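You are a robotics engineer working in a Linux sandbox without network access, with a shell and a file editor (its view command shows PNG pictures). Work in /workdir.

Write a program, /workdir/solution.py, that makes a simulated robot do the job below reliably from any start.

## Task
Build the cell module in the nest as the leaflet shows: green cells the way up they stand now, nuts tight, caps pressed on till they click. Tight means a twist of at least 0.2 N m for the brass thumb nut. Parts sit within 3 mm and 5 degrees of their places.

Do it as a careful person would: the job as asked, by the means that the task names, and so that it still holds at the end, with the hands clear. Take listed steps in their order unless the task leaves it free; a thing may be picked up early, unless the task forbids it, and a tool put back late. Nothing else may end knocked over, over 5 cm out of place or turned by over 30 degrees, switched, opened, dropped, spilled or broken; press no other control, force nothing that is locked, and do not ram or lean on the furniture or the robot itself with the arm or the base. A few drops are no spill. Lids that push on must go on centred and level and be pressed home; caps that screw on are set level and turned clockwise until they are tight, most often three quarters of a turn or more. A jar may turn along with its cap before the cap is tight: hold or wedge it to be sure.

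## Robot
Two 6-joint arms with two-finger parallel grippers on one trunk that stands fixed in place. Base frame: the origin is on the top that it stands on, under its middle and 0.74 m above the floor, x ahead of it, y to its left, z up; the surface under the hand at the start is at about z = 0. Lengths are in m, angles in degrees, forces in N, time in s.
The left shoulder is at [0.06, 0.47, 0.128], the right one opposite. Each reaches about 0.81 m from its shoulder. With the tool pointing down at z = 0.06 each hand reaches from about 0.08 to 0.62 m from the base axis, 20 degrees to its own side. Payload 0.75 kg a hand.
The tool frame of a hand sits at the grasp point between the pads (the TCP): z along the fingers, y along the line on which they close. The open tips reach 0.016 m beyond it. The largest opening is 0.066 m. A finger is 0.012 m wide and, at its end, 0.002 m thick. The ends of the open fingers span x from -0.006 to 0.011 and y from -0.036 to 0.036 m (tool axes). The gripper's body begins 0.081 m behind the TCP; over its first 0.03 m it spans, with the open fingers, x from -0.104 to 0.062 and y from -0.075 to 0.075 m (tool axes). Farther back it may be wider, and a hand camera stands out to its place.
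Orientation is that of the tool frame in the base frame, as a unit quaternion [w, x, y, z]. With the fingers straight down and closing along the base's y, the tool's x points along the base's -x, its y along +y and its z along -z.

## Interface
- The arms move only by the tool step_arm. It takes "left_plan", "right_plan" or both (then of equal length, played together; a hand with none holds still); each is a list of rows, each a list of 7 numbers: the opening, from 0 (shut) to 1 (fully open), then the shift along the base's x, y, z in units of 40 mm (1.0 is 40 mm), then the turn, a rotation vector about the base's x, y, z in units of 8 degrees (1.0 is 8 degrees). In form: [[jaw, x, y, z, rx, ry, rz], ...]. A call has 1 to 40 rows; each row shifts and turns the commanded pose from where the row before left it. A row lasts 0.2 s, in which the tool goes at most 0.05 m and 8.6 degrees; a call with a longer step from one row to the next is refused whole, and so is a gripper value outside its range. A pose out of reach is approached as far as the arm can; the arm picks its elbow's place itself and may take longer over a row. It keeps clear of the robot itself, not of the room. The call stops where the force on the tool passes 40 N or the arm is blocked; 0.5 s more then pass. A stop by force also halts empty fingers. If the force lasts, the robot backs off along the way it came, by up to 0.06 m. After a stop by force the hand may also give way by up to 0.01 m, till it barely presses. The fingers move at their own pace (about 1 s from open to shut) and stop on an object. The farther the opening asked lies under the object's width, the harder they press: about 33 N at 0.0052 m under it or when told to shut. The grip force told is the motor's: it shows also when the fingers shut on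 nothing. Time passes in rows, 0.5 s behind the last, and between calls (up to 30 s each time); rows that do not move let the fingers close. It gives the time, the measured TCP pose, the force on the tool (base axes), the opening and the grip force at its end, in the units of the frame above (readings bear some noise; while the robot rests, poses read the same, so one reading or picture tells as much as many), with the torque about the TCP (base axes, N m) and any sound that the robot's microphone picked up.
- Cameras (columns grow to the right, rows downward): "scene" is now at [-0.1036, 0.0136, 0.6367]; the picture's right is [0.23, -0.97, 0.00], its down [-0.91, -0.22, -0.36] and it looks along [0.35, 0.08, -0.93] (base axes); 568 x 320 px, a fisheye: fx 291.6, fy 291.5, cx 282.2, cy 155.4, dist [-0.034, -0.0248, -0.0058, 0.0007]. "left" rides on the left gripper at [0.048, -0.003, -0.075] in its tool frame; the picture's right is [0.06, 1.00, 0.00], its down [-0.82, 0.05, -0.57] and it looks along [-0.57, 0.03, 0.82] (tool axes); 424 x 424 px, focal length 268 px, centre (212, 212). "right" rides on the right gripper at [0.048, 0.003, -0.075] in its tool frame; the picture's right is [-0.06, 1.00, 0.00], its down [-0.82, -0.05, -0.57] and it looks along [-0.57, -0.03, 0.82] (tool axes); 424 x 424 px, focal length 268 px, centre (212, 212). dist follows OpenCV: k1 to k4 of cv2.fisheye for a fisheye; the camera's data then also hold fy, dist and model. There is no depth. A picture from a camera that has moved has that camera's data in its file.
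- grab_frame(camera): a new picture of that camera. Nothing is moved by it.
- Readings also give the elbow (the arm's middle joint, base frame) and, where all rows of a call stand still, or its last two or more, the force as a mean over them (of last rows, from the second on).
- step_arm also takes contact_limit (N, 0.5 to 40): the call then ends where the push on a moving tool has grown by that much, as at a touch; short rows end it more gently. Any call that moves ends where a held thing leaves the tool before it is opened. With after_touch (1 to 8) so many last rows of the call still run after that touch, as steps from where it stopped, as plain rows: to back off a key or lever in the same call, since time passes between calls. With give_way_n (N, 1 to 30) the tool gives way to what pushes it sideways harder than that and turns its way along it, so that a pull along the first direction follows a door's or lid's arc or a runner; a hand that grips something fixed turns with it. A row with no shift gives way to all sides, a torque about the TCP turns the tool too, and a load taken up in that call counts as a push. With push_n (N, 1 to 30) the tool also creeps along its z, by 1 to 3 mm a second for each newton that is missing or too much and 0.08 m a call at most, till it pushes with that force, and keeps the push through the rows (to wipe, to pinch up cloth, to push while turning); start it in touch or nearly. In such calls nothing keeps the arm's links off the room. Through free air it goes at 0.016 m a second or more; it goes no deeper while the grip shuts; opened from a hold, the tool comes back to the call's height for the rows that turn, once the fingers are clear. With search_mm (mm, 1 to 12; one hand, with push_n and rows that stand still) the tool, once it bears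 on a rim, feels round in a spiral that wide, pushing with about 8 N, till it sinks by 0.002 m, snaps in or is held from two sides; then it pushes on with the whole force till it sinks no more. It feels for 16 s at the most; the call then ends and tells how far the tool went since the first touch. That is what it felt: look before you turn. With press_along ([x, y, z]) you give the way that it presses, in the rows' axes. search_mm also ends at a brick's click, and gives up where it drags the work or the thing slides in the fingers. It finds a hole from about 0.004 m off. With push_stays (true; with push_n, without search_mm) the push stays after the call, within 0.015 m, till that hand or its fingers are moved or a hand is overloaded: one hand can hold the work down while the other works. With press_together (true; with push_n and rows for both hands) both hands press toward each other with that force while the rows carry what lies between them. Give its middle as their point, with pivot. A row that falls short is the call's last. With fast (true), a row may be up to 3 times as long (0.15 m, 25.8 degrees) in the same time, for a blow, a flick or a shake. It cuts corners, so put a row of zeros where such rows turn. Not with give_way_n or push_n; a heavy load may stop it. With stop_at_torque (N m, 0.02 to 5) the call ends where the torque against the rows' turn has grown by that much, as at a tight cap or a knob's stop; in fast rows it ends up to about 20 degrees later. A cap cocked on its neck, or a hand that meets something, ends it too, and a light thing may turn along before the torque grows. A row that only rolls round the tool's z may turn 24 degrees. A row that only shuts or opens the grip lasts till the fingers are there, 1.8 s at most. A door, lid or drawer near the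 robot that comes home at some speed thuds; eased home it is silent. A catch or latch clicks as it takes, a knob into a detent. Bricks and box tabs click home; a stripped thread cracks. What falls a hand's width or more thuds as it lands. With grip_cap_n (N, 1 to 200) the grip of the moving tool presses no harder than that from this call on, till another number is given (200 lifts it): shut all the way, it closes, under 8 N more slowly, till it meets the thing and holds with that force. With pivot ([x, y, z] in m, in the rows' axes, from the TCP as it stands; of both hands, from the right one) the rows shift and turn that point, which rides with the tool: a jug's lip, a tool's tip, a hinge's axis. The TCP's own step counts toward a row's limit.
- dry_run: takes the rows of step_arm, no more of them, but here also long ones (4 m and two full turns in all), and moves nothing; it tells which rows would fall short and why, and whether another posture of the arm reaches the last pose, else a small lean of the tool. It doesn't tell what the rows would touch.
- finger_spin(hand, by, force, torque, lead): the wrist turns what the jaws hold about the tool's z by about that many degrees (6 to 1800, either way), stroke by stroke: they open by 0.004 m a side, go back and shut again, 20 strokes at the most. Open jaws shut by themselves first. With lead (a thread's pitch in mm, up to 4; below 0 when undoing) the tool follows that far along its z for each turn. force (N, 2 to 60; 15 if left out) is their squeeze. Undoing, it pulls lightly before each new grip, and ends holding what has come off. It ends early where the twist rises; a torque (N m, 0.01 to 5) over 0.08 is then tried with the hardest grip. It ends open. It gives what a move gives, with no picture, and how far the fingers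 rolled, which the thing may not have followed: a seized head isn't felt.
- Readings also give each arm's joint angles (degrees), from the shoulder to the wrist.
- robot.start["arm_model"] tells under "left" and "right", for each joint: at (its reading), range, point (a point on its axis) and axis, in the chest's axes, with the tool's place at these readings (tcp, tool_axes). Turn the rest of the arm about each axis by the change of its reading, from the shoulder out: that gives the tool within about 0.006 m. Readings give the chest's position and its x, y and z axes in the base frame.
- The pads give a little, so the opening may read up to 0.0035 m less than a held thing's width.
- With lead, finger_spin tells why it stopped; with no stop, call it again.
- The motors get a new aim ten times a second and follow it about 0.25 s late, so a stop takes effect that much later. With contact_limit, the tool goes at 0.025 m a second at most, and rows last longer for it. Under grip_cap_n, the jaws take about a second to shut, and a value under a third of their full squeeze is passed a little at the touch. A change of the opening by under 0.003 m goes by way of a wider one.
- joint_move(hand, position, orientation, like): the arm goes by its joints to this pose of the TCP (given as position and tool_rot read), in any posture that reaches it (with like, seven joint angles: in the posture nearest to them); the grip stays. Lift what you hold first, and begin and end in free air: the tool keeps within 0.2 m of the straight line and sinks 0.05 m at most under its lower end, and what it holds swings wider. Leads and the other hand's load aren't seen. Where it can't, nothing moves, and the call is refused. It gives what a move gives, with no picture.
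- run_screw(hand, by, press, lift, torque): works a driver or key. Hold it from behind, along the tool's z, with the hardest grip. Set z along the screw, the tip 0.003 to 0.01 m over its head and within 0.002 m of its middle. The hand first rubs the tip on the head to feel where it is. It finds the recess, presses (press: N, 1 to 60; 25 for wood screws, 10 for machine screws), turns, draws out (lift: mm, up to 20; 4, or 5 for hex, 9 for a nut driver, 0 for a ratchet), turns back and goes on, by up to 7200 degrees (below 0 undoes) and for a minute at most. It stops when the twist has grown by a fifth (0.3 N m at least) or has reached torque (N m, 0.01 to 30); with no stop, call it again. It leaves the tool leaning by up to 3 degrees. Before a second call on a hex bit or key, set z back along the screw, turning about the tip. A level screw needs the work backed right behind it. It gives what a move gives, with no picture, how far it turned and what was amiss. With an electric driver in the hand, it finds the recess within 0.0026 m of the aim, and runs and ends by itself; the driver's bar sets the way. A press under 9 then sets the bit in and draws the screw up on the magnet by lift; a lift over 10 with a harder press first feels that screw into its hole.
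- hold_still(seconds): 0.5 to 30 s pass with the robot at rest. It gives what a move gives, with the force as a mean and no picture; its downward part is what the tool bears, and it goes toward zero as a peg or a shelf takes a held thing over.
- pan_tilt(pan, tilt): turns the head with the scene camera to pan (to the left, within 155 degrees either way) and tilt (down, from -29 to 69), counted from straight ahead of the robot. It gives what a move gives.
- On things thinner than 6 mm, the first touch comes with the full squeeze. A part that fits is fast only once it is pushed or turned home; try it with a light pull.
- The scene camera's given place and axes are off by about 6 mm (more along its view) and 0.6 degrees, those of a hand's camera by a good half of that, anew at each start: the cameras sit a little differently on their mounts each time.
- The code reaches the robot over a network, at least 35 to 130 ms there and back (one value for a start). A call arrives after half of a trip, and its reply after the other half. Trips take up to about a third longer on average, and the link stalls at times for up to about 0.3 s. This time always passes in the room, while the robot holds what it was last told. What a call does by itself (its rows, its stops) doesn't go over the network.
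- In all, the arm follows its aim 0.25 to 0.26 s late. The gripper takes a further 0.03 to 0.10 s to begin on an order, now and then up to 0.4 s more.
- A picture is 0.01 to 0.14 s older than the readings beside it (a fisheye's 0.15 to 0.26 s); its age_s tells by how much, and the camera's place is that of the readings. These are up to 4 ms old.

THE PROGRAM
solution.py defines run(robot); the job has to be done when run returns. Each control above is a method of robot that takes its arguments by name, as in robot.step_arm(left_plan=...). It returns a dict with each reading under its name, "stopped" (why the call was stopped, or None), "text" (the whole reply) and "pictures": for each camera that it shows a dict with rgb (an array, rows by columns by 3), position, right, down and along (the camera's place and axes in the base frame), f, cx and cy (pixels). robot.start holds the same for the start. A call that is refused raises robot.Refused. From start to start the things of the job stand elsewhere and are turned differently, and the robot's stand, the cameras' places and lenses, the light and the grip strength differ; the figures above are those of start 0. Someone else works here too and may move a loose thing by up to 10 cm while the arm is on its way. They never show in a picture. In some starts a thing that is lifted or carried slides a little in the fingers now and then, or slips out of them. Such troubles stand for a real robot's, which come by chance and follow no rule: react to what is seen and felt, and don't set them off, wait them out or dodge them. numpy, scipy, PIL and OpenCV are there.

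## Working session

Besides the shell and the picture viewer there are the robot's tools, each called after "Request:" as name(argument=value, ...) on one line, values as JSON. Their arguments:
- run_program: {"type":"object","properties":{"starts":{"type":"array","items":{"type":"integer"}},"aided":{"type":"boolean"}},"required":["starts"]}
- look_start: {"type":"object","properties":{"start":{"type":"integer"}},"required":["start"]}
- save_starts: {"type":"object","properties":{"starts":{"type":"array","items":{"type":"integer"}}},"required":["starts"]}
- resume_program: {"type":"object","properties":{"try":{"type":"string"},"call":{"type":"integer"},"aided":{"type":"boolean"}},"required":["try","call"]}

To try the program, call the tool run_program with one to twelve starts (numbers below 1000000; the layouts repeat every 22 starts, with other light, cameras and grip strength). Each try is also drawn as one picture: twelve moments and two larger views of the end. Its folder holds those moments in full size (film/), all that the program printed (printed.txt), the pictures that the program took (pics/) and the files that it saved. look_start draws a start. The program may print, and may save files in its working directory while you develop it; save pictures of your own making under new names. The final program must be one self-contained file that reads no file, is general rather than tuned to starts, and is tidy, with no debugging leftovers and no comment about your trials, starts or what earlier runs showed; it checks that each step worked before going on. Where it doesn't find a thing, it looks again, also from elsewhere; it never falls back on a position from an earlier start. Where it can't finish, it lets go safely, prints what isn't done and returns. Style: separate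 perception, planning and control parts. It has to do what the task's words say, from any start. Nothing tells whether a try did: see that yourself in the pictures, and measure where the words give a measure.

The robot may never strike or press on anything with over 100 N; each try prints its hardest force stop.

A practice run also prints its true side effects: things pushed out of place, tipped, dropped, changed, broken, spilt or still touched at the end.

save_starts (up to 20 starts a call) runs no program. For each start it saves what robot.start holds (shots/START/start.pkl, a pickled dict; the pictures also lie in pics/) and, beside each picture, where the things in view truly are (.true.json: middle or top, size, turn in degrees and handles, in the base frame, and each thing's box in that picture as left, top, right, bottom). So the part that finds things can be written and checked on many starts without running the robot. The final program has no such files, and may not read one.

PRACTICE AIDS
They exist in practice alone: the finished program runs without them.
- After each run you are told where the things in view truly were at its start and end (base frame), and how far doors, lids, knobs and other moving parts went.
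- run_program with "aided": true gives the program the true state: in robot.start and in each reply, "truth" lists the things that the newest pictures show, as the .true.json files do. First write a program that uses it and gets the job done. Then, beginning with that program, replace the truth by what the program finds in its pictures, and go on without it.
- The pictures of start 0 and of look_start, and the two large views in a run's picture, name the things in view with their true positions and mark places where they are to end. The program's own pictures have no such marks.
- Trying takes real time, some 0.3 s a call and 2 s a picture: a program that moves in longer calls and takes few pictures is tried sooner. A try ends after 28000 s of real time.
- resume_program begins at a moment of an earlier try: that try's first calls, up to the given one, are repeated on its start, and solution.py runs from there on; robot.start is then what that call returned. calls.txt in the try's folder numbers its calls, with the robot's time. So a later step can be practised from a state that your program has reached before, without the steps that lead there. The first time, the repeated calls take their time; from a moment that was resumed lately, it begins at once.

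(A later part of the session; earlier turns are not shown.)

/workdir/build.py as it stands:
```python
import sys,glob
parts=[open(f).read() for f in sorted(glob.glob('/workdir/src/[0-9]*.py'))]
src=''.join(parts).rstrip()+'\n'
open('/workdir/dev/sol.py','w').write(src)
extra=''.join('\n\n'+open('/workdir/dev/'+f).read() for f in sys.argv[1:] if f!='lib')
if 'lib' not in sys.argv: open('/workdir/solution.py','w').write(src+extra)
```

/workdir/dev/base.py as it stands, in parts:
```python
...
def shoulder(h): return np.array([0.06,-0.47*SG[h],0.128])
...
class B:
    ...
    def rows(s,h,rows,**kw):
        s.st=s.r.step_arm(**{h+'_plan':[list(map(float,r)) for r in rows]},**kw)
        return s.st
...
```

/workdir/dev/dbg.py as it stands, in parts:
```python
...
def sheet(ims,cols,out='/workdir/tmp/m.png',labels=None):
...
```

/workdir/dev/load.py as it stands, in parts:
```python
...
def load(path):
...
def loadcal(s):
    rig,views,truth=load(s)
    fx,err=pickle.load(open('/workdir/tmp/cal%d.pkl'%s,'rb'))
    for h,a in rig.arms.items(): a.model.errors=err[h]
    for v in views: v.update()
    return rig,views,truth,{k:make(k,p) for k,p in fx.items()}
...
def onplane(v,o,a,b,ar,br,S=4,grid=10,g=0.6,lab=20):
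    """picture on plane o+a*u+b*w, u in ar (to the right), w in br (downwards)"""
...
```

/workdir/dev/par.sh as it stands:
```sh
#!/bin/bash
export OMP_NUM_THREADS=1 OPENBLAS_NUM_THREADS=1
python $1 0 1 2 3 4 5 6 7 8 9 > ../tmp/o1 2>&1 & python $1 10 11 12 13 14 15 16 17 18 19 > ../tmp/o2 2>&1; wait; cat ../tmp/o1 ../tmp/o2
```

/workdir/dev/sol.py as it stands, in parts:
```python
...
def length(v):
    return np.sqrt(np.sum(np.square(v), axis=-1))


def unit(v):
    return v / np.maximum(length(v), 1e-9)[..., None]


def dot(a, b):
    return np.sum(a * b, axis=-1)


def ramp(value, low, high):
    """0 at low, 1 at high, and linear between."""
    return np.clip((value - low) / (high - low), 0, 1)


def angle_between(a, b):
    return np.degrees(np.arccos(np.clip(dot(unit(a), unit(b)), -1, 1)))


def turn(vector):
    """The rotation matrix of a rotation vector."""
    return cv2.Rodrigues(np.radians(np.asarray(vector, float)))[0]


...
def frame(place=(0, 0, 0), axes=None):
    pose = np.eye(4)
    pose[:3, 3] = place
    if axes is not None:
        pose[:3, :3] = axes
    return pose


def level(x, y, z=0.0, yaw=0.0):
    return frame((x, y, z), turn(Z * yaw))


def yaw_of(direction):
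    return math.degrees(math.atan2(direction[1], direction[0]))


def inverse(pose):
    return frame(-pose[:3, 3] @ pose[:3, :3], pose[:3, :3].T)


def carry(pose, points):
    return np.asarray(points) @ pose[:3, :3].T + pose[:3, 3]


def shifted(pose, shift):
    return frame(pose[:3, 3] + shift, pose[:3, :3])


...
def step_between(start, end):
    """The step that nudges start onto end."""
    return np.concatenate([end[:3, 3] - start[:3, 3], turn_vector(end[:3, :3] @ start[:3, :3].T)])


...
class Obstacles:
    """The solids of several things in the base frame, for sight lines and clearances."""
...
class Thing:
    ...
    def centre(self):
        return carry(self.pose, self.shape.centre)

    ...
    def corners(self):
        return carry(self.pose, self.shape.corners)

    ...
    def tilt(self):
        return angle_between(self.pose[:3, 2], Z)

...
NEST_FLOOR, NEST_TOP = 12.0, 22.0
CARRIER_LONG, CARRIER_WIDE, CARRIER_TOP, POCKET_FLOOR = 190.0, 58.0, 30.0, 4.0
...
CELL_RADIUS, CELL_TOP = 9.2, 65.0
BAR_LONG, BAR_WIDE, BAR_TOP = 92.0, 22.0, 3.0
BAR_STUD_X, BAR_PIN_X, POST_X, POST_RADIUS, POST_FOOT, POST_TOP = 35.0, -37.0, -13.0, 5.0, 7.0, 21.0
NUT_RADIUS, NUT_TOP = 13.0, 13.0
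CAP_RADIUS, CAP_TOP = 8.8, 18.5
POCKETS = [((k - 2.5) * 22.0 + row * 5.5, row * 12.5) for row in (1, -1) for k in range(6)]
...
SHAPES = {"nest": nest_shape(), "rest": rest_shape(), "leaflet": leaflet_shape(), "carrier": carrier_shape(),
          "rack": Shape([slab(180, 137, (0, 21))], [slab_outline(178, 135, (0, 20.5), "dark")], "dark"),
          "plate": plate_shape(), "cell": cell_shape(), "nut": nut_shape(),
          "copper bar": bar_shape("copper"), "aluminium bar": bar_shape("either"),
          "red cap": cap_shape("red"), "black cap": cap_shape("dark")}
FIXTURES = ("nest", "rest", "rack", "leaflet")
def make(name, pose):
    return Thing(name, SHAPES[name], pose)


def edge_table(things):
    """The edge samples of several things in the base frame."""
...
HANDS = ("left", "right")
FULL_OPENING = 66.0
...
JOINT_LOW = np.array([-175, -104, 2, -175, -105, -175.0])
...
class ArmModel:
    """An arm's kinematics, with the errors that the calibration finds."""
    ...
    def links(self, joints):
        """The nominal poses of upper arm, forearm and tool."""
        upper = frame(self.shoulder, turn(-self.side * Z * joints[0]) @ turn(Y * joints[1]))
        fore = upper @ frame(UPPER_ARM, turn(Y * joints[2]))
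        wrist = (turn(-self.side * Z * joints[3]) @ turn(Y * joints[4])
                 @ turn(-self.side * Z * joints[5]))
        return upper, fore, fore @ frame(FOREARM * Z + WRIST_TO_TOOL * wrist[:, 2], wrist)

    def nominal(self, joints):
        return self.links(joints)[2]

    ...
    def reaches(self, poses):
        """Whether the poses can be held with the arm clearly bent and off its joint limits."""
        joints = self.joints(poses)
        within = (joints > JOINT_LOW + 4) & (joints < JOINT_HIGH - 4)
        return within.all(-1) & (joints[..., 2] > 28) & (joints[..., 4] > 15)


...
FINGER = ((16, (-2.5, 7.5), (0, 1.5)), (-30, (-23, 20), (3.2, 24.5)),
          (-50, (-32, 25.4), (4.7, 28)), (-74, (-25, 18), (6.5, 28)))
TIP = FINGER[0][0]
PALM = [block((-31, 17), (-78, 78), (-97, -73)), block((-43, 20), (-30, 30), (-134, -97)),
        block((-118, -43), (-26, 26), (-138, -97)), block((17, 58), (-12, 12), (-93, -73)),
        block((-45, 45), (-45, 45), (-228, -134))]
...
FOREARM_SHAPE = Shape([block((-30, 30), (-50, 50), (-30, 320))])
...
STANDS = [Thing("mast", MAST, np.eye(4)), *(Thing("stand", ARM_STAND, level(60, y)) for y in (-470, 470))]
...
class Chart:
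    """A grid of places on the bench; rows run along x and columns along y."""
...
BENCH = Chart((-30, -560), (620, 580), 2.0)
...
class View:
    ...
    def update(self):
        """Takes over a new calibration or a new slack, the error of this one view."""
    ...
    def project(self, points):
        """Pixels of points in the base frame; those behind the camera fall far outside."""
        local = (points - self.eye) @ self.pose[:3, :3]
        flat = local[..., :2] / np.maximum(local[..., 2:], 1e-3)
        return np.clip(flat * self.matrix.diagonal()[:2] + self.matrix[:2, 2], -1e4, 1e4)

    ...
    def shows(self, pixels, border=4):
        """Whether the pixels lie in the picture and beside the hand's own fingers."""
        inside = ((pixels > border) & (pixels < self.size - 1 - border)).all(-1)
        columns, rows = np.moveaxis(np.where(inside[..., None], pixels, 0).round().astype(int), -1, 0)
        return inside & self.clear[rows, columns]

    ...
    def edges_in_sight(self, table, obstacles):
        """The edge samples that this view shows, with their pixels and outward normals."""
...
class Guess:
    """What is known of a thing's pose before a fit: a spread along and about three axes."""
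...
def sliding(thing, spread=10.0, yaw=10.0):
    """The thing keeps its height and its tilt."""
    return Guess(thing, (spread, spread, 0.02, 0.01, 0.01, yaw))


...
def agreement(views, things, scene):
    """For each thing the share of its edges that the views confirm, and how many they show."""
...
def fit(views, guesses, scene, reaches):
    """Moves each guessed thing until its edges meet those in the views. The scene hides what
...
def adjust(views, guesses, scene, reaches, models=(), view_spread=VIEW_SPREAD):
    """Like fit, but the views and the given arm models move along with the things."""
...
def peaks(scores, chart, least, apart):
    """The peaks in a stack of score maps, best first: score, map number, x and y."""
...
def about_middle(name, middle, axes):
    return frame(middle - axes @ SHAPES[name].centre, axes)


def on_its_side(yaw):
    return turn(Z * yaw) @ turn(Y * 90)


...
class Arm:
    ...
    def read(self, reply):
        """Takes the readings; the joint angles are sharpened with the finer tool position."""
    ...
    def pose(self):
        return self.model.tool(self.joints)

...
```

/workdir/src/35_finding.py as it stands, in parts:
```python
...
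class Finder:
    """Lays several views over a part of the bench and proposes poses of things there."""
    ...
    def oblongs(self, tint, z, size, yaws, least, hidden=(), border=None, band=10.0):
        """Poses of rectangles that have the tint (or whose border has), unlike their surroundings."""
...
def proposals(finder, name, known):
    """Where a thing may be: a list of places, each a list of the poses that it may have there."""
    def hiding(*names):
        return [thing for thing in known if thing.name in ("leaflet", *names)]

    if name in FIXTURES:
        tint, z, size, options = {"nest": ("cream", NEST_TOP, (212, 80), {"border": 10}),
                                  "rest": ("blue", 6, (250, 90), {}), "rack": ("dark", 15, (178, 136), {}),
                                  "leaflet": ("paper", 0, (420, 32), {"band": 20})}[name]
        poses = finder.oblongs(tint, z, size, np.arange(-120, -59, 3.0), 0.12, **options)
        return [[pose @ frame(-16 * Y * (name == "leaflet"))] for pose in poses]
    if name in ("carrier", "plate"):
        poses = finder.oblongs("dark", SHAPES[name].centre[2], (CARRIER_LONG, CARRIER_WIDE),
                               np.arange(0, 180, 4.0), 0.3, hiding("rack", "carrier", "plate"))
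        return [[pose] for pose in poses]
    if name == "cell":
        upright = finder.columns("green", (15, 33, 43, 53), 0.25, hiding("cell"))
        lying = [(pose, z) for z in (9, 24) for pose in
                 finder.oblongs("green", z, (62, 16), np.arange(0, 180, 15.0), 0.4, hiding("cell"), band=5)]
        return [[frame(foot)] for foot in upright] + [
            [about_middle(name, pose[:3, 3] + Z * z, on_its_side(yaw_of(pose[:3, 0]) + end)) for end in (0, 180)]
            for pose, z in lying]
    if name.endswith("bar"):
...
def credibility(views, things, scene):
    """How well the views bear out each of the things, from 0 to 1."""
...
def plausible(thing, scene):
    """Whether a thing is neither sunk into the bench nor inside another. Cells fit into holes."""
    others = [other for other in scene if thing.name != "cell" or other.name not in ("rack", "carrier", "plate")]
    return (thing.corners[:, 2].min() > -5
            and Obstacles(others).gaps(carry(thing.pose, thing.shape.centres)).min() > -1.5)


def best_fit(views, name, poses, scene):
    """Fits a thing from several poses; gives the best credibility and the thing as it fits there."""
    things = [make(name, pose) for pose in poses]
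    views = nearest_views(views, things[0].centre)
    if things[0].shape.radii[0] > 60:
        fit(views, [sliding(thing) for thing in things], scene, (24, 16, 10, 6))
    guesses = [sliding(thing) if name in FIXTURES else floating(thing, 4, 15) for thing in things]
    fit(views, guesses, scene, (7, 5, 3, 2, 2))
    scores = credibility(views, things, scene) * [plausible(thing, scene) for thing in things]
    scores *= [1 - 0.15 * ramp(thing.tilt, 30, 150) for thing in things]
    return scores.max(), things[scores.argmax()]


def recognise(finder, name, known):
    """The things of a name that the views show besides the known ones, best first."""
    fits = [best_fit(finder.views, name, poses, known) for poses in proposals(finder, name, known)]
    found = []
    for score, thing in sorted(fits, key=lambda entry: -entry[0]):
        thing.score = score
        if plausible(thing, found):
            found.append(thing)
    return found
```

```bash
cd /workdir/dev && cat > l1.py <<'E'
from load import *
ims=[];lab=[]
for s in (0,3,5,8,12,14):
    rig,views,truth,fx=loadcal(s); F=pickle.load(open('../tmp/found%d.pkl'%s,'rb')); P=[p for n,p in F if n=='carrier'][0]
    for sg in (1,-1):
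        n=-sg*P[:3,1]; o=P[:3,3]+29*n; 
        vs=[v for v in views[1:] if v.shows(v.project(o+sg*60*P[:3,0]+15*Z))]
        v=max(vs,key=lambda v:dot(unit(v.eye-o),n)/length(v.eye-o))
        ims.append(onplane(v,o,sg*P[:3,0],-Z,(-100,100),(-40,5),S=3.5)); lab.append('%d %d %.0f'%(s,sg,angle_between(v.eye-o,n)))
sheet(ims,2,labels=lab)
E
python l1.py
```

```text
(no output)
```

View /workdir/tmp/m.png

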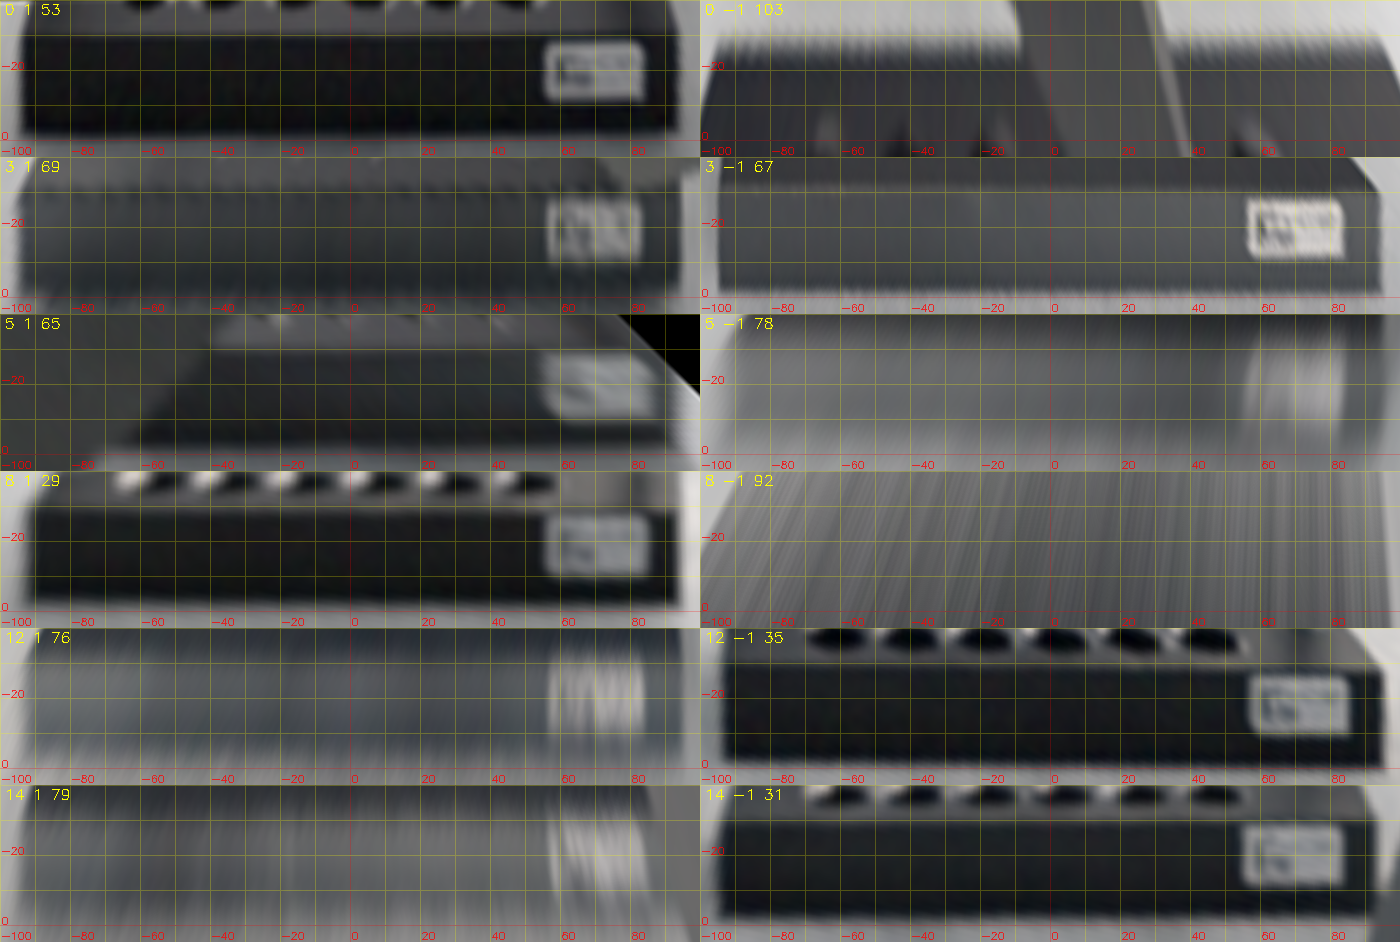

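```bash
cd /workdir && df -h . | tail -1; du -sh runs; ls runs/008_start0/pics | head -8; cat runs/008_start0/pics/*7_left.json | head -c 600; echo; head -12 runs/008_start0/calls.txt | cut -c1-200; ls -la runs/008_start0; cat dev/c2.py
```

```text
/dev/vda        252G  2.5G   79G   3% /
615M	runs
000_left.json
000_left.png
000_right.json
000_right.png
000_scene.json
000_scene.png
006_scene.json
006_scene.png
{"position": [0.2204, 0.3618, 0.3558], "right": [0.8919, -0.4517, 0.0208], "down": [-0.4517, -0.888, 0.0859], "along": [-0.0204, -0.086, -0.9961], "f": 267.6, "cx": 212.0, "cy": 212.0, "age_s": 0.077}{"position": [0.4689, 0.1924, 0.3426], "right": [-0.9973, -0.0474, 0.0562], "down": [-0.0409, 0.9929, 0.1111], "along": [-0.0611, 0.1085, -0.9922], "f": 267.6, "cx": 212.0, "cy": 212.0, "age_s": 0.093}
1 1.9 s joint_move
2 3.7 s joint_move
3 5.0 s pan_tilt
4 6.1 s hold_still
5 6.2 s grab_frame
6 8.1 s joint_move
7 8.9 s step_arm
8 9.0 s grab_frame
9 10.8 s joint_move
10 11.7 s step_arm
11 11.8 s grab_frame
12 13.8 s joint_move
total 7372
drwxr-xr-x  4 agent agent    4096 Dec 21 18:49 .
drwxr-xr-x 39 agent agent    4096 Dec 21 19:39 ..
-rw-r--r--  1 agent agent    1348 Jan  1  1970 calls.txt
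drwxr-xr-x  2 agent agent    4096 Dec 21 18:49 film
-rw-r--r--  1 agent agent 1342873 Jan  1  1970 film.png
drwxr-xr-x  2 agent agent    4096 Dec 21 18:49 pics
-rw-r--r--  1 agent agent      19 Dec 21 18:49 printed.txt
-rw-r--r--  1 agent agent 6135926 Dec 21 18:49 rec.pkl
-rw-r--r--  1 agent agent   40152 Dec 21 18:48 solution.py
from load import *
for s in map(int,sys.argv[1:]):
    rig,views,truth=load(s); sv=views[0]
    try: fx=pickle.load(open('../tmp/fx%d.pkl'%s,'rb')); fx={k:make(k,p) for k,p in fx.items()}
    except FileNotFoundError:
        fx=find_fixtures([sv]); fx.pop('rack',None); pickle.dump({k:v.pose for k,v in fx.items()},open('../tmp/fx%d.pkl'%s,'wb'))
    things=list(fx.values()); rest=fx['rest']
    SP=np.array([4,4,6,.5,.5,.5])
    fit([sv],[lying_flat(t) for t in things],[],[],(3,3,2,2),view_spread=SP)
    ims=[]; t=time.time(); alld=[]
    for hand,arm in rig.arms.items():
        hv=[v for v in views if v.cam==hand]
        cnt=[len(v.edges_of([rest],Obstacles([]))[1]) for v in hv]
        order=[hv[k] for k in np.argsort(cnt)[::-1] if cnt[k]>25]
        fit(order,[],[rest],[],(60,50,40,30,20,15,10,7,5,3),models=[arm.model])
        alld+=order
    r=fit(alld,[lying_flat(t,5,1) for t in things],[],[],(4,3,3,2,2),models=[a.model for a in rig.arms.values()])
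    print(s,len(alld),'%.1f'%(time.time()-t),np.array(r).ravel(),'slack',np.abs([v.slack for v in alld]).max(0))
    pickle.dump(({k:v.pose for k,v in fx.items()},{h:a.model.errors for h,a in rig.arms.items()}),open('../tmp/cal%d.pkl'%s,'wb'))
    for v in views: v.update()
sheet([overlay(v,things,S=1) for v in alld[:12]],4)
```

```bash
cd /workdir && python - <<'E'
import re
p='src/35_finding.py'; s=open(p).read()
s=s.replace('''        poses = finder.oblongs("dark", SHAPES[name].centre[2], (CARRIER_LONG, CARRIER_WIDE),
                               np.arange(0, 180, 4.0), 0.3, hiding("rack", "carrier", "plate"))
''','''        size = np.array([CARRIER_LONG, CARRIER_WIDE]) + 0.3 * SHAPES[name].centre[2] * 2
        poses = finder.oblongs("dark", SHAPES[name].centre[2], size, np.arange(0, 180, 4.0), 0.3,
                               hiding("rack", "carrier", "plate"))
''')
s=s[:s.index('def recognise(')]+'''def recognise(finder, name, known, least=0.0):
    """The things of a name that the views show besides the known ones, best first."""
    fits = [best_fit(finder.views, name, poses, known) for poses in proposals(finder, name, known)]
    found = []
    for score, thing in sorted(fits, key=lambda entry: -entry[0]):
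        thing.score = score
        if score > least and plausible(thing, found):
            found.append(thing)
    return found


'''
s=s.replace('''    scores *= [1 - 0.15 * ramp(thing.tilt, 30, 150) for thing in things]
''','''    scores *= [1 - 0.15 * ramp(thing.tilt, 30, 150) for thing in things]
    scores *= 1 if len(views) > 1 or name in FIXTURES else 0.5
''')
open(p,'w').write(s)
E
cat > src/40_bench.py <<'E'
# ======================================================================================
# Perception: what is known of the bench
# ======================================================================================

# How many things there are of each name, and the credibility that a find must have.
STOCK = {"leaflet": (1, 0.15), "rack": (1, 0.15), "carrier": (1, 0.45), "plate": (1, 0.45), "cell": (12, 0.3),
         "nut": (2, 0.3), "red cap": (1, 0.25), "copper bar": (1, 0.4), "aluminium bar": (1, 0.45),
         "black cap": (1, 0.45)}
ROUND = ("cell", "nut", "red cap", "black cap")
SCENE_SPREAD = np.array([4, 4, 6, 0.5, 0.5, 0.5])


def upright_guess(thing, spread):
    """A thing that seems to stand on the bench is put level on it; others may still tilt."""
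    if thing.tilt < 6 and abs(thing.pose[2, 3]) < 2.5:
        thing.pose = level(*thing.pose[:2, 3], 0, yaw_of(thing.pose[:3, 0]))
        return sliding(thing, spread, spread)
    return Guess(thing, (spread, spread, 1, 2, 2, spread))


class Bench:
    """The things that have been found, and those of them that are fitted in the module."""

    def __init__(self):
        self.things, self.module = list(STANDS), []

    def named(self, *names):
        return [thing for thing in self.things if thing.name in names]

    def loose(self, *names):
        return [thing for thing in self.named(*names or STOCK)
                if thing not in self.module and thing.name not in FIXTURES]

    def without(self, *things):
        return [thing for thing in self.things if thing not in things]

    def missing(self):
        return [name for name, (count, _) in STOCK.items() if len(self.named(name)) < count]

    def find_nest(self, overview):
        """Finds the nest and the rest behind it in the head camera's view."""
        finder = Finder([overview])
        found = [thing for name in ("nest", "rest") for thing in recognise(finder, name, self.things, 0.1)[:1]]
        if len(found) == 2:
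            adjust([overview], [sliding(thing) for thing in found], [], (3, 3, 2, 2), view_spread=SCENE_SPREAD)
            self.things += found
        return len(found) == 2

    def calibrate(self, views, models):
        """Finds the errors of the arms from their views of the blue rest, and then of the nest too."""
        marks, (rest,) = self.named("nest", "rest"), self.named("rest")
        showing = [view for view in views if len(view.edges_in_sight(edge_table([rest]), Obstacles([]))[0]) > 25]
        for model in models:
            adjust([view for view in showing if view.model is model], [sliding(rest, 0.1, 0.1)], [],
                   (60, 50, 40, 30, 20, 15, 10, 7, 5, 3), [model])
        adjust(showing, [sliding(mark, 5, 1) for mark in marks], marks, (4, 3, 3, 2, 2), models)
        for view in views:
            view.update()
        return min(agreement([view for view in showing if view.model is model], [rest], marks)[0][0]
                   for model in models)

    def recalibrate(self, views, models):
        """Sharpens the arm models and the poses of the things together."""
        guesses = [upright_guess(thing, 2) for thing in self.named("nest", "rest") + self.loose()]
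        adjust(views, guesses, self.things, (3, 2, 2), models)

    def take_stock(self, views, area=BENCH):
        """Seeks the missing things in some views."""
        finder = Finder(views, area)
        for name in self.missing():
            count, least = STOCK[name]
            if name == "leaflet":
                rest = self.named("rest")[0].pose[:2, 3]
                found = recognise(Finder(views, Chart(rest + (60, -400), rest + (260, 400), 2)), name, self.things, least)
            else:
                found = recognise(finder, name, self.things, least)
            self.things += found[:count - len(self.named(name))]

    def confirm(self, thing, views):
        """Sharpens a thing's pose in some views, and tells whether it is still there."""
        others = self.without(thing)
        fit(views, [upright_guess(thing, 4)], others, (12, 8, 5, 3, 2, 2))
        thing.score = credibility(views, [thing], others)[0]
        return thing.score > 0.7 * STOCK[thing.name][1]


E
python build.py lib && cd dev && cat > f2.py <<'E'
from load import *
TN={'carrier':'carrier','plate':'plate','cell':'green','copper bar':'copper','aluminium bar':'alumin'}
for s in map(int,sys.argv[1:]):
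    rig,views,truth=load(s); t=time.time(); b=Bench(); models=[a.model for a in rig.arms.values()]
    ok=b.find_nest(views[0]); out=['%s %.2f %.2f'%(ok,*[x.score for x in b.things[3:]])]
    out.append('cal %.2f'%b.calibrate(views[1:],models))
    adjust([views[0]],[sliding(m,.01,.01) for m in b.things[3:]],[],(4,3,2,2),view_spread=SCENE_SPREAD)
    b.take_stock(views); e0=[m.errors.copy() for m in models]
    b.recalibrate(views[1:],models)
    out.append('slack %s'%np.std([v.slack for v in views[1:]],0))
    for name,(n,_) in STOCK.items():
        f=b.named(name); txt='%s %.2f'%(name[:4],min([x.score for x in f],default=0))
        if len(f)<n: txt+=' FEW%d'%len(f)
        if name in TN and f:
            T=np.array([u['centre'] for u in truth if TN[name] in u['name']])*1000
            c=np.array([carry(x.pose,(x.shape.corners.min(0)+x.shape.corners.max(0))/2) for x in f[:n]])
            e=length(c[:,None]-T).min(1).max()
            if e>11: txt+=' ERR%.0f'%e
        if name.endswith(('bar','cap')) and f and f[0].tilt>5: txt+=' t%.0f'%f[0].tilt
        out.append(txt)
    print(s,'%.0fs'%(time.time()-t),'; '.join(out),flush=True)
    pickle.dump(([(k.name,k.pose) for k in b.things[3:]],[m.errors for m in models]),open('../tmp/found%d.pkl'%s,'wb'))
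E
./par.sh f2.py
```

```text
0 48s True 0.63 0.78; cal 0.93; slack [0.13 0.11 0.22 0.03 0.03 0.03]; leaf 0.76; rack 0.45; carr 0.81; plat 0.88; cell 0.53; nut 0.67; red  0.73; copp 0.87 t9; alum 0.83 t8; blac 0.84
1 38s True 0.56 0.78; cal 0.85; slack [0.11 0.09 0.2  0.03 0.03 0.03]; leaf 0.77; rack 0.42; carr 0.93; plat 0.86; cell 0.52; nut 0.71; red  0.69; copp 0.89; alum 0.88 t9; blac 0.84
2 38s True 0.59 0.84; cal 0.91; slack [0.1  0.11 0.14 0.03 0.03 0.03]; leaf 0.60; rack 0.44; carr 0.82; plat 0.81; cell 0.59; nut 0.63; red  0.72 t10; copp 0.84; alum 0.84; blac 0.89
3 32s True 0.71 0.60; cal 0.82; slack [0.1  0.14 0.19 0.04 0.03 0.04]; leaf 0.72; rack 0.40; carr 0.85; plat 0.88; cell 0.44; nut 0.70; red  0.71; copp 0.86; alum 0.88 t12; blac 0.82
4 38s True 0.62 0.63; cal 0.90; slack [0.09 0.14 0.14 0.04 0.03 0.03]; leaf 0.56; rack 0.39; carr 0.88; plat 0.97; cell 0.57; nut 0.67; red  0.65; copp 0.76 t13; alum 0.91; blac 0.81 t89
5 29s True 0.73 0.78; cal 0.96; slack [0.12 0.07 0.15 0.03 0.03 0.04]; leaf 0.50; rack 0.36; carr 0.82; plat 0.63; cell 0.51; nut 0.57; red  0.55; copp 0.79 t8; alum 0.54 t11; blac 0.63
6 35s True 0.69 0.91; cal 0.96; slack [0.16 0.12 0.18 0.03 0.03 0.03]; leaf 0.85; rack 0.41; carr 0.83; plat 0.86; cell 0.54; nut 0.68; red  0.75; copp 0.84; alum 0.90 t7; blac 0.65 t96
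7 35s True 0.52 0.89; cal 0.82; slack [0.11 0.1  0.14 0.03 0.02 0.04]; leaf 0.72; rack 0.38; carr 0.82; plat 0.89; cell 0.34; nut 0.65; red  0.72; copp 0.70 t51; alum 0.80 t11; blac 0.81
8 34s True 0.63 0.85; cal 0.87; slack [0.1  0.16 0.15 0.05 0.03 0.04]; leaf 0.66; rack 0.47; carr 0.75; plat 0.89; cell 0.45; nut 0.48; red  0.60; copp 0.85 t26; alum 0.71; blac 0.82
9 27s True 0.65 0.73; cal 0.82; slack [0.15 0.16 0.17 0.03 0.03 0.05]; leaf 0.85; rack 0.43; carr 0.78; plat 0.76; cell 0.50; nut 0.75; red  0.75; copp 0.85 t7; alum 0.83; blac 0.78
10 48s True 0.62 0.43; cal 0.87; slack [0.1  0.09 0.11 0.04 0.03 0.03]; leaf 0.61; rack 0.44; carr 0.73; plat 0.82; cell 0.51; nut 0.56; red  0.67; copp 0.82 t7; alum 0.75; blac 0.87
11 40s True 0.66 0.92; cal 0.99; slack [0.13 0.1  0.11 0.05 0.03 0.03]; leaf 0.65; rack 0.53; carr 0.78; plat 0.86; cell 0.55 FEW11; nut 0.67; red  0.57; copp 0.81 t13; alum 0.83; blac 0.76
12 40s True 0.72 0.81; cal 0.90; slack [0.13 0.23 0.22 0.04 0.03 0.05]; leaf 0.74; rack 0.44; carr 0.91; plat 0.77; cell 0.45; nut 0.71; red  0.65; copp 0.85 t19; alum 0.86; blac 0.76
13 38s True 0.66 0.56; cal 0.92; slack [0.12 0.12 0.18 0.04 0.04 0.04]; leaf 0.78; rack 0.51; carr 0.91; plat 0.96; cell 0.62; nut 0.62; red  0.74; copp 0.87 t14; alum 0.82; blac 0.83
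14 39s True 0.74 0.42; cal 0.93; slack [0.14 0.17 0.17 0.04 0.03 0.03]; leaf 0.77; rack 0.42; carr 0.76; plat 0.75; cell 0.56; nut 0.58; red  0.44 t10; copp 0.83 t21; alum 0.85; blac 0.83
15 32s True 0.70 0.57; cal 0.72; slack [0.11 0.11 0.14 0.02 0.02 0.03]; leaf 0.58; rack 0.45; carr 0.78; plat 0.88; cell 0.38; nut 0.75; red  0.82; copp 0.81 t37; alum 0.88; blac 0.64
16 36s True 0.73 0.76; cal 0.92; slack [0.13 0.07 0.17 0.02 0.02 0.04]; leaf 0.73; rack 0.58; carr 0.87; plat 0.88; cell 0.60; nut 0.68; red  0.71; copp 0.84 t12; alum 0.86; blac 0.87
17 38s True 0.60 0.78; cal 0.89; slack [0.12 0.13 0.17 0.03 0.03 0.03]; leaf 0.68; rack 0.59; carr 0.85; plat 0.89; cell 0.52; nut 0.59; red  0.67; copp 0.83; alum 0.00 FEW0; blac 0.86
18 28s True 0.68 0.74; cal 0.89; slack [0.14 0.1  0.12 0.03 0.03 0.04]; leaf 0.75; rack 0.36; carr 0.87; plat 0.91; cell 0.48; nut 0.68; red  0.72; copp 0.87; alum 0.88; blac 0.82
19 29s True 0.45 0.67; cal 0.72; slack [0.17 0.15 0.11 0.04 0.04 0.05]; leaf 0.51; rack 0.36; carr 0.69; plat 0.76; cell 0.37; nut 0.53; red  0.81; copp 0.88; alum 0.69; blac 0.82
```

```bash
cd /workdir && cat > src/45_planning.py <<'E'
# ======================================================================================
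# Planning: clearances, grips and ways
# ======================================================================================

# Grades of room round the fingers: their gap to the thing, their margin to others, the cost.
ROOM = ((7.0, 4.5, 0.0), (4.5, 3.0, 0.7), (2.5, 1.5, 3.0))
BODY_MARGIN, BODY_CLEARANCE, TIP_CLEARANCE = 10.5, 4.0, 1.2
HOVER_RISE, HOVER_CLEARANCE = 45.0, 18.0
PAD_X = 2.5
HOP_COST = 5.0
LEG_SHIFT, LEG_TURN = 32.0, 6.0


def surface(solids, spacing):
    """Points on the faces of solids, about the spacing apart."""
    points = []
    for solid in solids:
        for triangle in solid.corners[ConvexHull(solid.corners).simplices]:
            count = math.ceil(2 * length(triangle - np.roll(triangle, 1, 0)).max() / spacing)
            shares = [(a, b, count - a - b) for a in range(count + 1) for b in range(count + 1 - a)]
            points.append(np.array(shares) @ triangle / count)
    points = np.vstack([*(solid.corners for solid in solids), *points])
    return points[np.unique((points / spacing).round(), axis=0, return_index=True)[1]]


def finger_points(heights, spacing):
    """Points round both fingers at these tool z, and the side (1 or -1) of each."""
    sections = np.array([(z, *xs, *ys) for z, xs, ys in FINGER[::-1]])
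    points = []
    for z in heights:
        x0, x1, y0, y1 = (np.interp(z, sections[:, 0], column) for column in sections.T[1:])
        xs, ys = (np.linspace(a, b, 1 + math.ceil((b - a) / spacing)) for a, b in ((x0, x1), (y0, y1)))
        points += [(x, y, z) for x in xs for y in ys if x in (x0, x1) or y in (y0, y1)]
    return np.vstack([points, np.multiply(points, (1, -1, 1))]), np.repeat([1, -1], len(points))


TIP_POINTS = finger_points((16, 13, 10, 6, 1, -5, -12, -20, -28), 6.5)
ROOT_POINTS = finger_points((-40, -52, -64), 15.0)
PALM_POINTS = surface(PALM, 17.0)
FOREARM_POINTS = surface(FOREARM_SHAPE.solids, 25.0)


def opened(fingers, openings):
    points, sides = fingers
    return points + np.multiply.outer(np.multiply.outer(openings, sides / 2), Y)


def hand_points(opening):
    return np.vstack([opened(TIP_POINTS, opening), opened(ROOT_POINTS, opening), PALM_POINTS])


@functools.cache
def shape_points(name):
    return surface(SHAPES[name].solids, 12.0)


class Terrain:
    """The height of the things over the bench, round a place or everywhere."""

    def __init__(self, things, around=None):
        self.chart = Chart((-150, -720), (820, 720), 3.5) if around is None else Chart(around[:2] - 285, around[:2] + 285, 1.5)
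        self.heights, self.widened = np.zeros(self.chart.shape, np.float32), {}
        places = self.chart.points(0)[..., :2]
        for thing in things:
            for solid in thing.shape.solids:
                cells = self.cells(carry(thing.pose, solid.corners))
                patch = tuple(slice(indices.min(), indices.max() + 1) for indices in cells)
                planes = solid.planes @ inverse(thing.pose)
                tops = planes[:, 2] >= 0
                bounds = -(places[patch] @ planes[:, :2].T + planes[:, 3]) / (planes[:, 2] + np.where(tops, 1e-4, -1e-4))
                top, bottom = bounds[..., tops].min(-1), bounds[..., ~tops].max(-1)
                self.heights[patch] = np.maximum(self.heights[patch], np.where(top >= bottom, top, 0))

    def cells(self, points):
        return tuple(np.clip((points[..., k] - self.chart.low[k]) / self.chart.step + 0.5, 0, count - 1).astype(int)
                     for k, count in enumerate(self.chart.shape))

    def clearance(self, poses, points, margin):
        """For each pose, how far the points stay above all that lies within the margin of them."""
        if margin not in self.widened:
            reach = round(margin / self.chart.step)
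            disc = np.hypot(*np.mgrid[-reach:reach + 1, -reach:reach + 1]) < reach + 0.45
            self.widened[margin] = cv2.dilate(self.heights, disc.astype(np.uint8))
        placed = points @ np.swapaxes(poses[..., :3, :3], -1, -2) + poses[..., None, :3, 3]
        return (placed[..., 2] - self.widened[margin][self.cells(placed)]).min(-1)

    def hover(self, pose, points):
        """The pose raised until the points are well clear of everything."""
        return shifted(pose, Z * max(HOVER_RISE, HOVER_CLEARANCE - self.clearance(pose, points, BODY_MARGIN)))


class Grips:
    """Ways to hold a thing: tool poses in its frame, with the width between the pads and a cost."""

    def __init__(self, tools, widths, costs):
        self.tools, self.widths, self.costs = np.array(tools), np.array(widths, float), np.array(costs, float)


def pinches(name):
    """Where a thing may be pinched: the point, the line of closing, the width, how far the
    fingertips reach beyond the point, and a cost."""
    if name == "cell":
        return [(z * Z, Y, 2 * CELL_RADIUS, beyond, cost)
                for z, beyond, cost in ((56, 9, 0), (59, 6, 0.5), (45, 6, 2), (33, 6, 2), (12, 6, 3))]
    if name == "nut":
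        return [(6.5 * Z, Y, 2 * NUT_RADIUS, 4, 0), (8.5 * Z, Y, 2 * NUT_RADIUS, 3, 2)]
    if name.endswith("cap"):
        return [(z * Z, Y, 2 * CAP_RADIUS, beyond, cost) for z, beyond, cost in ((11, 6, 0), (12, 3.5, 0.7), (7, 3.5, 1))]
    if name in ("carrier", "plate"):
        z, beyond = (23, 7) if name == "carrier" else (6, 4)
        return [(x * X + z * Z, side * Y, CARRIER_WIDE, beyond, abs(x) / 12) for x in (0, -12, 12, -28, 28) for side in (-1, 1)]
    posts = [(POST_X * X + z * Z, turn(Z * yaw) @ Y, 2 * POST_RADIUS, beyond, cost + abs(math.sin(math.radians(yaw))))
             for yaw in range(0, 360, 15) for z, beyond, cost in ((15, 6, 0), (17, 4, 1))]
    flanks = [(x * X + 2.5 * Z, side * Y, BAR_WIDE, 3, 4) for x in (8, -30) for side in (-1, 1)]
    return posts + flanks


@functools.cache
def grips_of(name):
    """The grips from all sides at which the hand is clear of the thing itself."""
    own, grips = Obstacles([make(name, np.eye(4))]), []
    for point, closing, width, beyond, cost in pinches(name):
        fingers = opened(TIP_POINTS, width + 7)
        body = np.vstack([opened(ROOT_POINTS, width + 7), PALM_POINTS])
        for spin in np.arange(-180, 180, 7.5) if name in ROUND else np.arange(-90, 91, 10):
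            approach = turn(closing * spin) @ -Z
            tool = frame(point, np.column_stack([np.cross(closing, approach), closing, approach]))
            tool = tool @ frame((-PAD_X, 0, beyond - TIP))
            if own.gaps(carry(tool, fingers), 3).min() > 0.5 and own.gaps(carry(tool, body), 9).min() > 8:
                grips.append((tool, width, cost))
    return Grips(*zip(*grips))


def likenesses(name, pose):
    """The poses in which a thing looks and fits the same as in this one."""
    if name in ROUND:
        across = np.cross(Z, pose[:3, 2])
        spin = yaw_of(across @ pose[:3, :3]) if length(across) > 0.05 else 0
        poses = [pose @ level(0, 0, 0, spin + yaw) for yaw in range(0, 360, 15)]
        flip = frame(NUT_TOP * Z, turn(Y * 180))
        return np.array(poses + [other @ flip for other in poses if name == "nut"])
    return np.array([pose @ level(0, 0, 0, yaw) for yaw in ((0,) if name.endswith("bar") else (0, 180))])


def posture_cost(model, tools, rises):
    """How awkward some tool poses are for an arm that must also hover above them."""
    above = tools.copy()
    above[:, 2, 3] += rises
    joints = model.joints(above)
    costs = (1.5 * ramp(joints[:, 2], 48, 28) ** 2 + ramp(joints[:, 4], 45, 15) + ramp(joints[:, 4], 105, 122)
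             + (joints[:, 3] / 110) ** 2 + (joints[:, 5] / 190) ** 4)
    steady = np.abs(joints - model.joints(tools)).max(1) < 45
    return np.where(model.reaches(tools) & model.reaches(above) & steady, costs, np.inf)


class Site:
    """A thing's pose, and for each arm and grip what it costs to hold the thing there."""

    def __init__(self, name, poses, grips, others, models, most_lean=82):
        self.poses, self.grips = poses, grips
        tools = poses[:, None] @ grips.tools
        lean, roll = angle_between(tools[..., :3, 2], -Z), np.abs(angle_between(tools[..., :3, 1], Z) - 90)
        usable = (lean < most_lean) & (roll < 17)
        usable[usable] = np.any([model.reaches(tools[usable]) for model in models], axis=0)
        self.gaps, costs = np.zeros(usable.shape), np.full((len(models), *usable.shape), np.inf)
        if usable.any():
            terrain = Terrain(others, poses[0, :3, 3])
            widths = np.broadcast_to(grips.widths, usable.shape)[usable]
            self.gaps[usable], room, rises = self.room(terrain, tools[usable], widths)
            rises = np.maximum(rises, terrain.hover(poses[0], shape_points(name))[2, 3] - poses[0, 2, 3])
            common = room + (lean[usable] / 40) ** 2 + (roll[usable] / 8) ** 2
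            for number, model in enumerate(models):
                costs[number][usable] = common + posture_cost(model, tools[usable], rises)
        self.best, self.costs = costs.argmin(1), costs.min(1) + grips.costs / 2

    @staticmethod
    def room(terrain, tools, widths):
        """For each tool pose: the fingers' gap, the cost of the room there, and the rise to hover."""
        body = np.minimum(terrain.clearance(tools, PALM_POINTS, BODY_MARGIN),
                          terrain.clearance(tools, opened(ROOT_POINTS, widths + 8), BODY_MARGIN))
        gaps, costs = np.zeros(len(tools)), np.full(len(tools), np.inf)
        for gap, margin, cost in ROOM:
            rest = np.flatnonzero(np.isinf(costs) & (body > BODY_CLEARANCE))
            fingers = opened(TIP_POINTS, np.minimum(widths[rest] + 2 * gap, FULL_OPENING))
            free = rest[terrain.clearance(tools[rest], fingers, margin) > TIP_CLEARANCE]
            gaps[free], costs[free] = gap, cost
        lowest = np.minimum(body, terrain.clearance(tools, opened(TIP_POINTS, widths + 8), BODY_MARGIN))
        return gaps, costs + ramp(body, 20, BODY_CLEARANCE), np.maximum(HOVER_RISE, HOVER_CLEARANCE - lowest)

    def choice(self, arm, grip):
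        """The likeness of the pose that suits an arm and a grip, and the fingers' opening there."""
        best = self.best[arm, grip]
        return self.poses[best], min(self.grips.widths[grip] + 2 * self.gaps[best, grip], FULL_OPENING)


class Move:
    """One carry of a thing, from a site to another, and the cost of the route that it begins."""

    def __init__(self, thing, source, target, cost, final):
        costs = source.costs + target.costs
        self.arm, grip = np.unravel_index(costs.argmin(), costs.shape)
        self.thing, self.cost, self.final = thing, cost, final
        self.grip, self.width = source.grips.tools[grip], source.grips.widths[grip]
        self.start, self.opening = source.choice(self.arm, grip)
        self.end, self.release = target.choice(self.arm, grip)


def free_spots(things, radius, count):
    """Places on the bench with room for a thing, the most central first."""
    terrain = Terrain(things)
    room = cv2.distanceTransform((terrain.heights == 0).astype(np.uint8), cv2.DIST_L2, 5) * terrain.chart.step
    places = terrain.chart.points(0)
    within = (places[..., 0] > 50 + radius / 2) & (places[..., 0] < 440) & (np.abs(places[..., 1]) < 380)
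    scores = np.minimum(room - radius, 45) / 45 - length((places - (170, 0, 0)) * (0.7, 1, 1)) / 350 + 2
    found = peaks(np.where(within & (room > radius + 12), scores, 0)[None], terrain.chart, 0, 75)
    return [np.array([x, y, 0]) for _, _, x, y in found[:count]]


def resting_poses(thing, others):
    """Poses in which a thing can be put down on the bench for a new grip."""
    name, corners = thing.name, thing.shape.corners
    ways_up = [turn(Z * yaw) for yaw in ((0,) if name in ROUND else range(0, 360, 45))]
    if name in ROUND and thing.tilt > 110:
        ways_up += [on_its_side(yaw) for yaw in range(0, 360, 45)]
    if name.endswith("bar") and thing.tilt > 60:
        ways_up += [axes @ turn(X * roll) for axes in ways_up for roll in (-35, 35)]
    spots = free_spots(others, length((corners - thing.shape.centre)[:, :2]).max(), max(3, 40 // (len(ways_up) + 3)))
    return [about_middle(name, spot - Z * ((corners - thing.shape.centre) @ axes[2]).min(), axes)
            for spot in spots for axes in ways_up]


def plan_move(bench, things, goal, models, most_lean):
    """The first carry of the cheapest route that takes one of the things to the goal, if need be
    by way of the bench. Without a goal, the route ends anywhere on the bench."""
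    name, grips = things[0].name, grips_of(things[0].name)

    def site(pose, others, **options):
        return Site(name, likenesses(name, pose), grips, others, models, **options)

    sources = [site(thing.pose, bench.without(thing)) for thing in things]
    targets = [] if goal is None else [site(goal, bench.without(things[0]), most_lean=most_lean)]
    for detour in (False, True):
        if detour:
            awkward = max(things, key=lambda thing: thing.tilt)
            targets += [site(pose, bench.without(awkward)) for pose in resting_poses(awkward, bench.things)]
        costs = np.array([target.costs for target in targets]).reshape(len(targets), grips.costs.size * len(models))
        remaining = np.array([0 if (number == 0 if goal is not None else target.poses[0, 2, 2] > 0.99) else np.inf
                              for number, target in enumerate(targets)])
        hops = np.array([(costs + row).min(1) for row in costs]) + HOP_COST
        for _ in range(2 * detour):
            remaining = np.minimum(remaining, (hops + remaining).min(1, initial=np.inf))
        routes = np.array([(costs + source.costs.ravel()).min(1) + remaining for source in sources])
        if routes.min(initial=np.inf) < (np.inf if detour else 1.6 * HOP_COST):
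            first, second = np.unravel_index(routes.argmin(), routes.shape)
            return Move(things[first], sources[first], targets[second], routes.min(), goal is not None and second == 0)
    return None


def joint_leg(model, start, end):
    """Joint angles from start (left out) to end, in steps that fit into rows."""
    poses = [model.nominal(start + share * (end - start)) for share in np.linspace(0, 1, 7)]
    steps = np.array([step_between(a, b) for a, b in zip(poses, poses[1:])])
    count = max(1, math.ceil(6 * max(length(steps[:, :3]).max() / LEG_SHIFT, length(steps[:, 3:]).max() / LEG_TURN)))
    return np.linspace(start, end, count + 1)[1:]


def raised(model, joints, rise):
    """The joints with the tool higher: straight up if that is in reach, else by the shoulder."""
    pose = model.tool(joints)
    if model.reaches(shifted(pose, Z * rise)) and rise < 120:
        return model.joints(shifted(pose, Z * rise))
    radius = max(250, length(pose[:2, 3] - model.shoulder[:2]))
    return joints - np.eye(6)[1] * min(math.degrees(rise / radius), joints[1] - JOINT_LOW[1] - 5)


def plan_way(model, start, end, terrain, points):
    """Legs of joint angles on which the points (in the tool's frame) and the forearm pass
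    over the terrain, as low as they can; None if there is no such way."""
    lowest = [carry(model.tool(joints), points)[:, 2].min() for joints in (start, end)]
    for height in (0, 85, 115, 150, 200, 270, 350):
        stops = [start, *(raised(model, joints, height - low) if height > low + 2 else joints
                          for joints, low in zip((start, end), lowest)), end]
        across = np.linspace(stops[1], stops[2], 3 * len(joint_leg(model, stops[1], stops[2])) + 1)
        tools, forearms = np.array([(model.tool(joints), model.links(joints)[1]) for joints in across]).swapaxes(0, 1)
        if (terrain.clearance(tools, points, BODY_MARGIN).min() > 11
                and terrain.clearance(forearms, FOREARM_POINTS, 2 * BODY_MARGIN).min() > 11):
            return [joint_leg(model, a, b) for a, b in zip(stops, stops[1:]) if a is not b]
    return None


E
python build.py lib && cd dev && cat >> load.py <<'E'
def loadbench(s):
    th,err=pickle.load(open('/workdir/tmp/found%d.pkl'%s,'rb')); b=Bench(); b.things+=[make(n,p) for n,p in th]
    models=[ArmModel(h) for h in HANDS]
    for m,e in zip(models,err): m.errors=e
    return b,models
E
cat > p1.py <<'E'
from load import *
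t=time.time()
print(len(TIP_POINTS[0]),len(ROOT_POINTS[0]),len(PALM_POINTS),len(FOREARM_POINTS),{n:len(grips_of(n).costs) for n in list(STOCK)[2:]},time.time()-t)
def desc(m):
    if m is None: return 'NONE'
    a,b=m.start@m.grip,m.end@m.grip
    return '%s%.0f/%.0f c%.1f'%('LR'[m.arm],angle_between(a[:3,2],-Z),angle_between(b[:3,2],-Z),m.cost)
for s in map(int,sys.argv[1:]):
    b,models=loadbench(s); t=time.time(); out=[]
    C=b.named('nest')[0].pose@level(0,0,NEST_FLOOR)
    jobs=[('carrier',C,0,50)]+[('cell',C@level(x,y,POCKET_FLOOR),16,60) for x,y in POCKETS[5::-1]+POCKETS[:5:-1]]+[('plate',C@level(0,0,59),0,50),('copper bar',C@level(-49,0,69,180),0,50),('aluminium bar',C@level(49,0,69),0,50),('nut',C@level(-84,0,72),0,3),('nut',C@level(84,0,72),0,3),('black cap',C@level(-36,0,76),0,40),('red cap',C@level(36,0,76),0,40)]
    for name,goal,up,lean in jobs:
        txt=name[:3]+':'
        for hop in range(4):
            if not b.loose(name): break
            m=plan_move(b,b.loose(name),shifted(goal,Z*up),models,lean); txt+=desc(m)+' '
            if m is None: break
            m.thing.pose=m.end
            if m.final: m.thing.pose=goal; b.module.append(m.thing); break
        out.append(txt)
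    print(s,'%.0fs'%(time.time()-t),C[:2,3].round(),'| '.join(out),flush=True)
E
OMP_NUM_THREADS=1 python p1.py 0 6
```

```text
216 72 392 186 {'carrier': 48, 'plate': 94, 'cell': 208, 'nut': 96, 'red cap': 144, 'copper bar': 640, 'aluminium bar': 640, 'black cap': 144} 0.9370212554931641
0 16s [276. -52.] car:R20/20 c0.9 | cel:R0/0 c0.0 | cel:R8/8 c0.1 | cel:L15/15 c0.3 | cel:L15/15 c0.3 | cel:L7/8 c0.1 | cel:L0/0 c0.0 | cel:L23/23 c1.1 | cel:L15/15 c0.9 | cel:L15/15 c0.8 | cel:L7/8 c0.6 | cel:L0/0 c0.5 | cel:L0/0 c0.5 | pla:R0/0 c1.0 | cop:L9/0 c0.1 | alu:R8/0 c0.6 | nut:R0/0 c0.3 | nut:L8/8 c5.1 R0/0 c0.0 | bla:R15/15 c0.4 | red:R0/0 c0.0 
6 14s [272.   0.] car:R0/0 c0.1 | cel:R0/0 c0.0 | cel:R0/0 c0.0 | cel:R7/7 c0.1 | cel:L0/0 c0.0 | cel:L0/0 c0.0 | cel:L0/0 c0.0 | cel:L7/8 c0.4 | cel:L7/8 c0.6 | cel:L0/0 c0.5 | cel:L0/0 c0.5 | cel:L0/0 c0.5 | cel:L0/0 c0.5 | pla:R0/0 c0.0 | cop:L0/0 c0.1 | alu:R7/0 c0.1 | nut:L0/0 c0.0 | nut:R7/0 c0.5 | bla:NONE | red:L23/23 c0.6 
```

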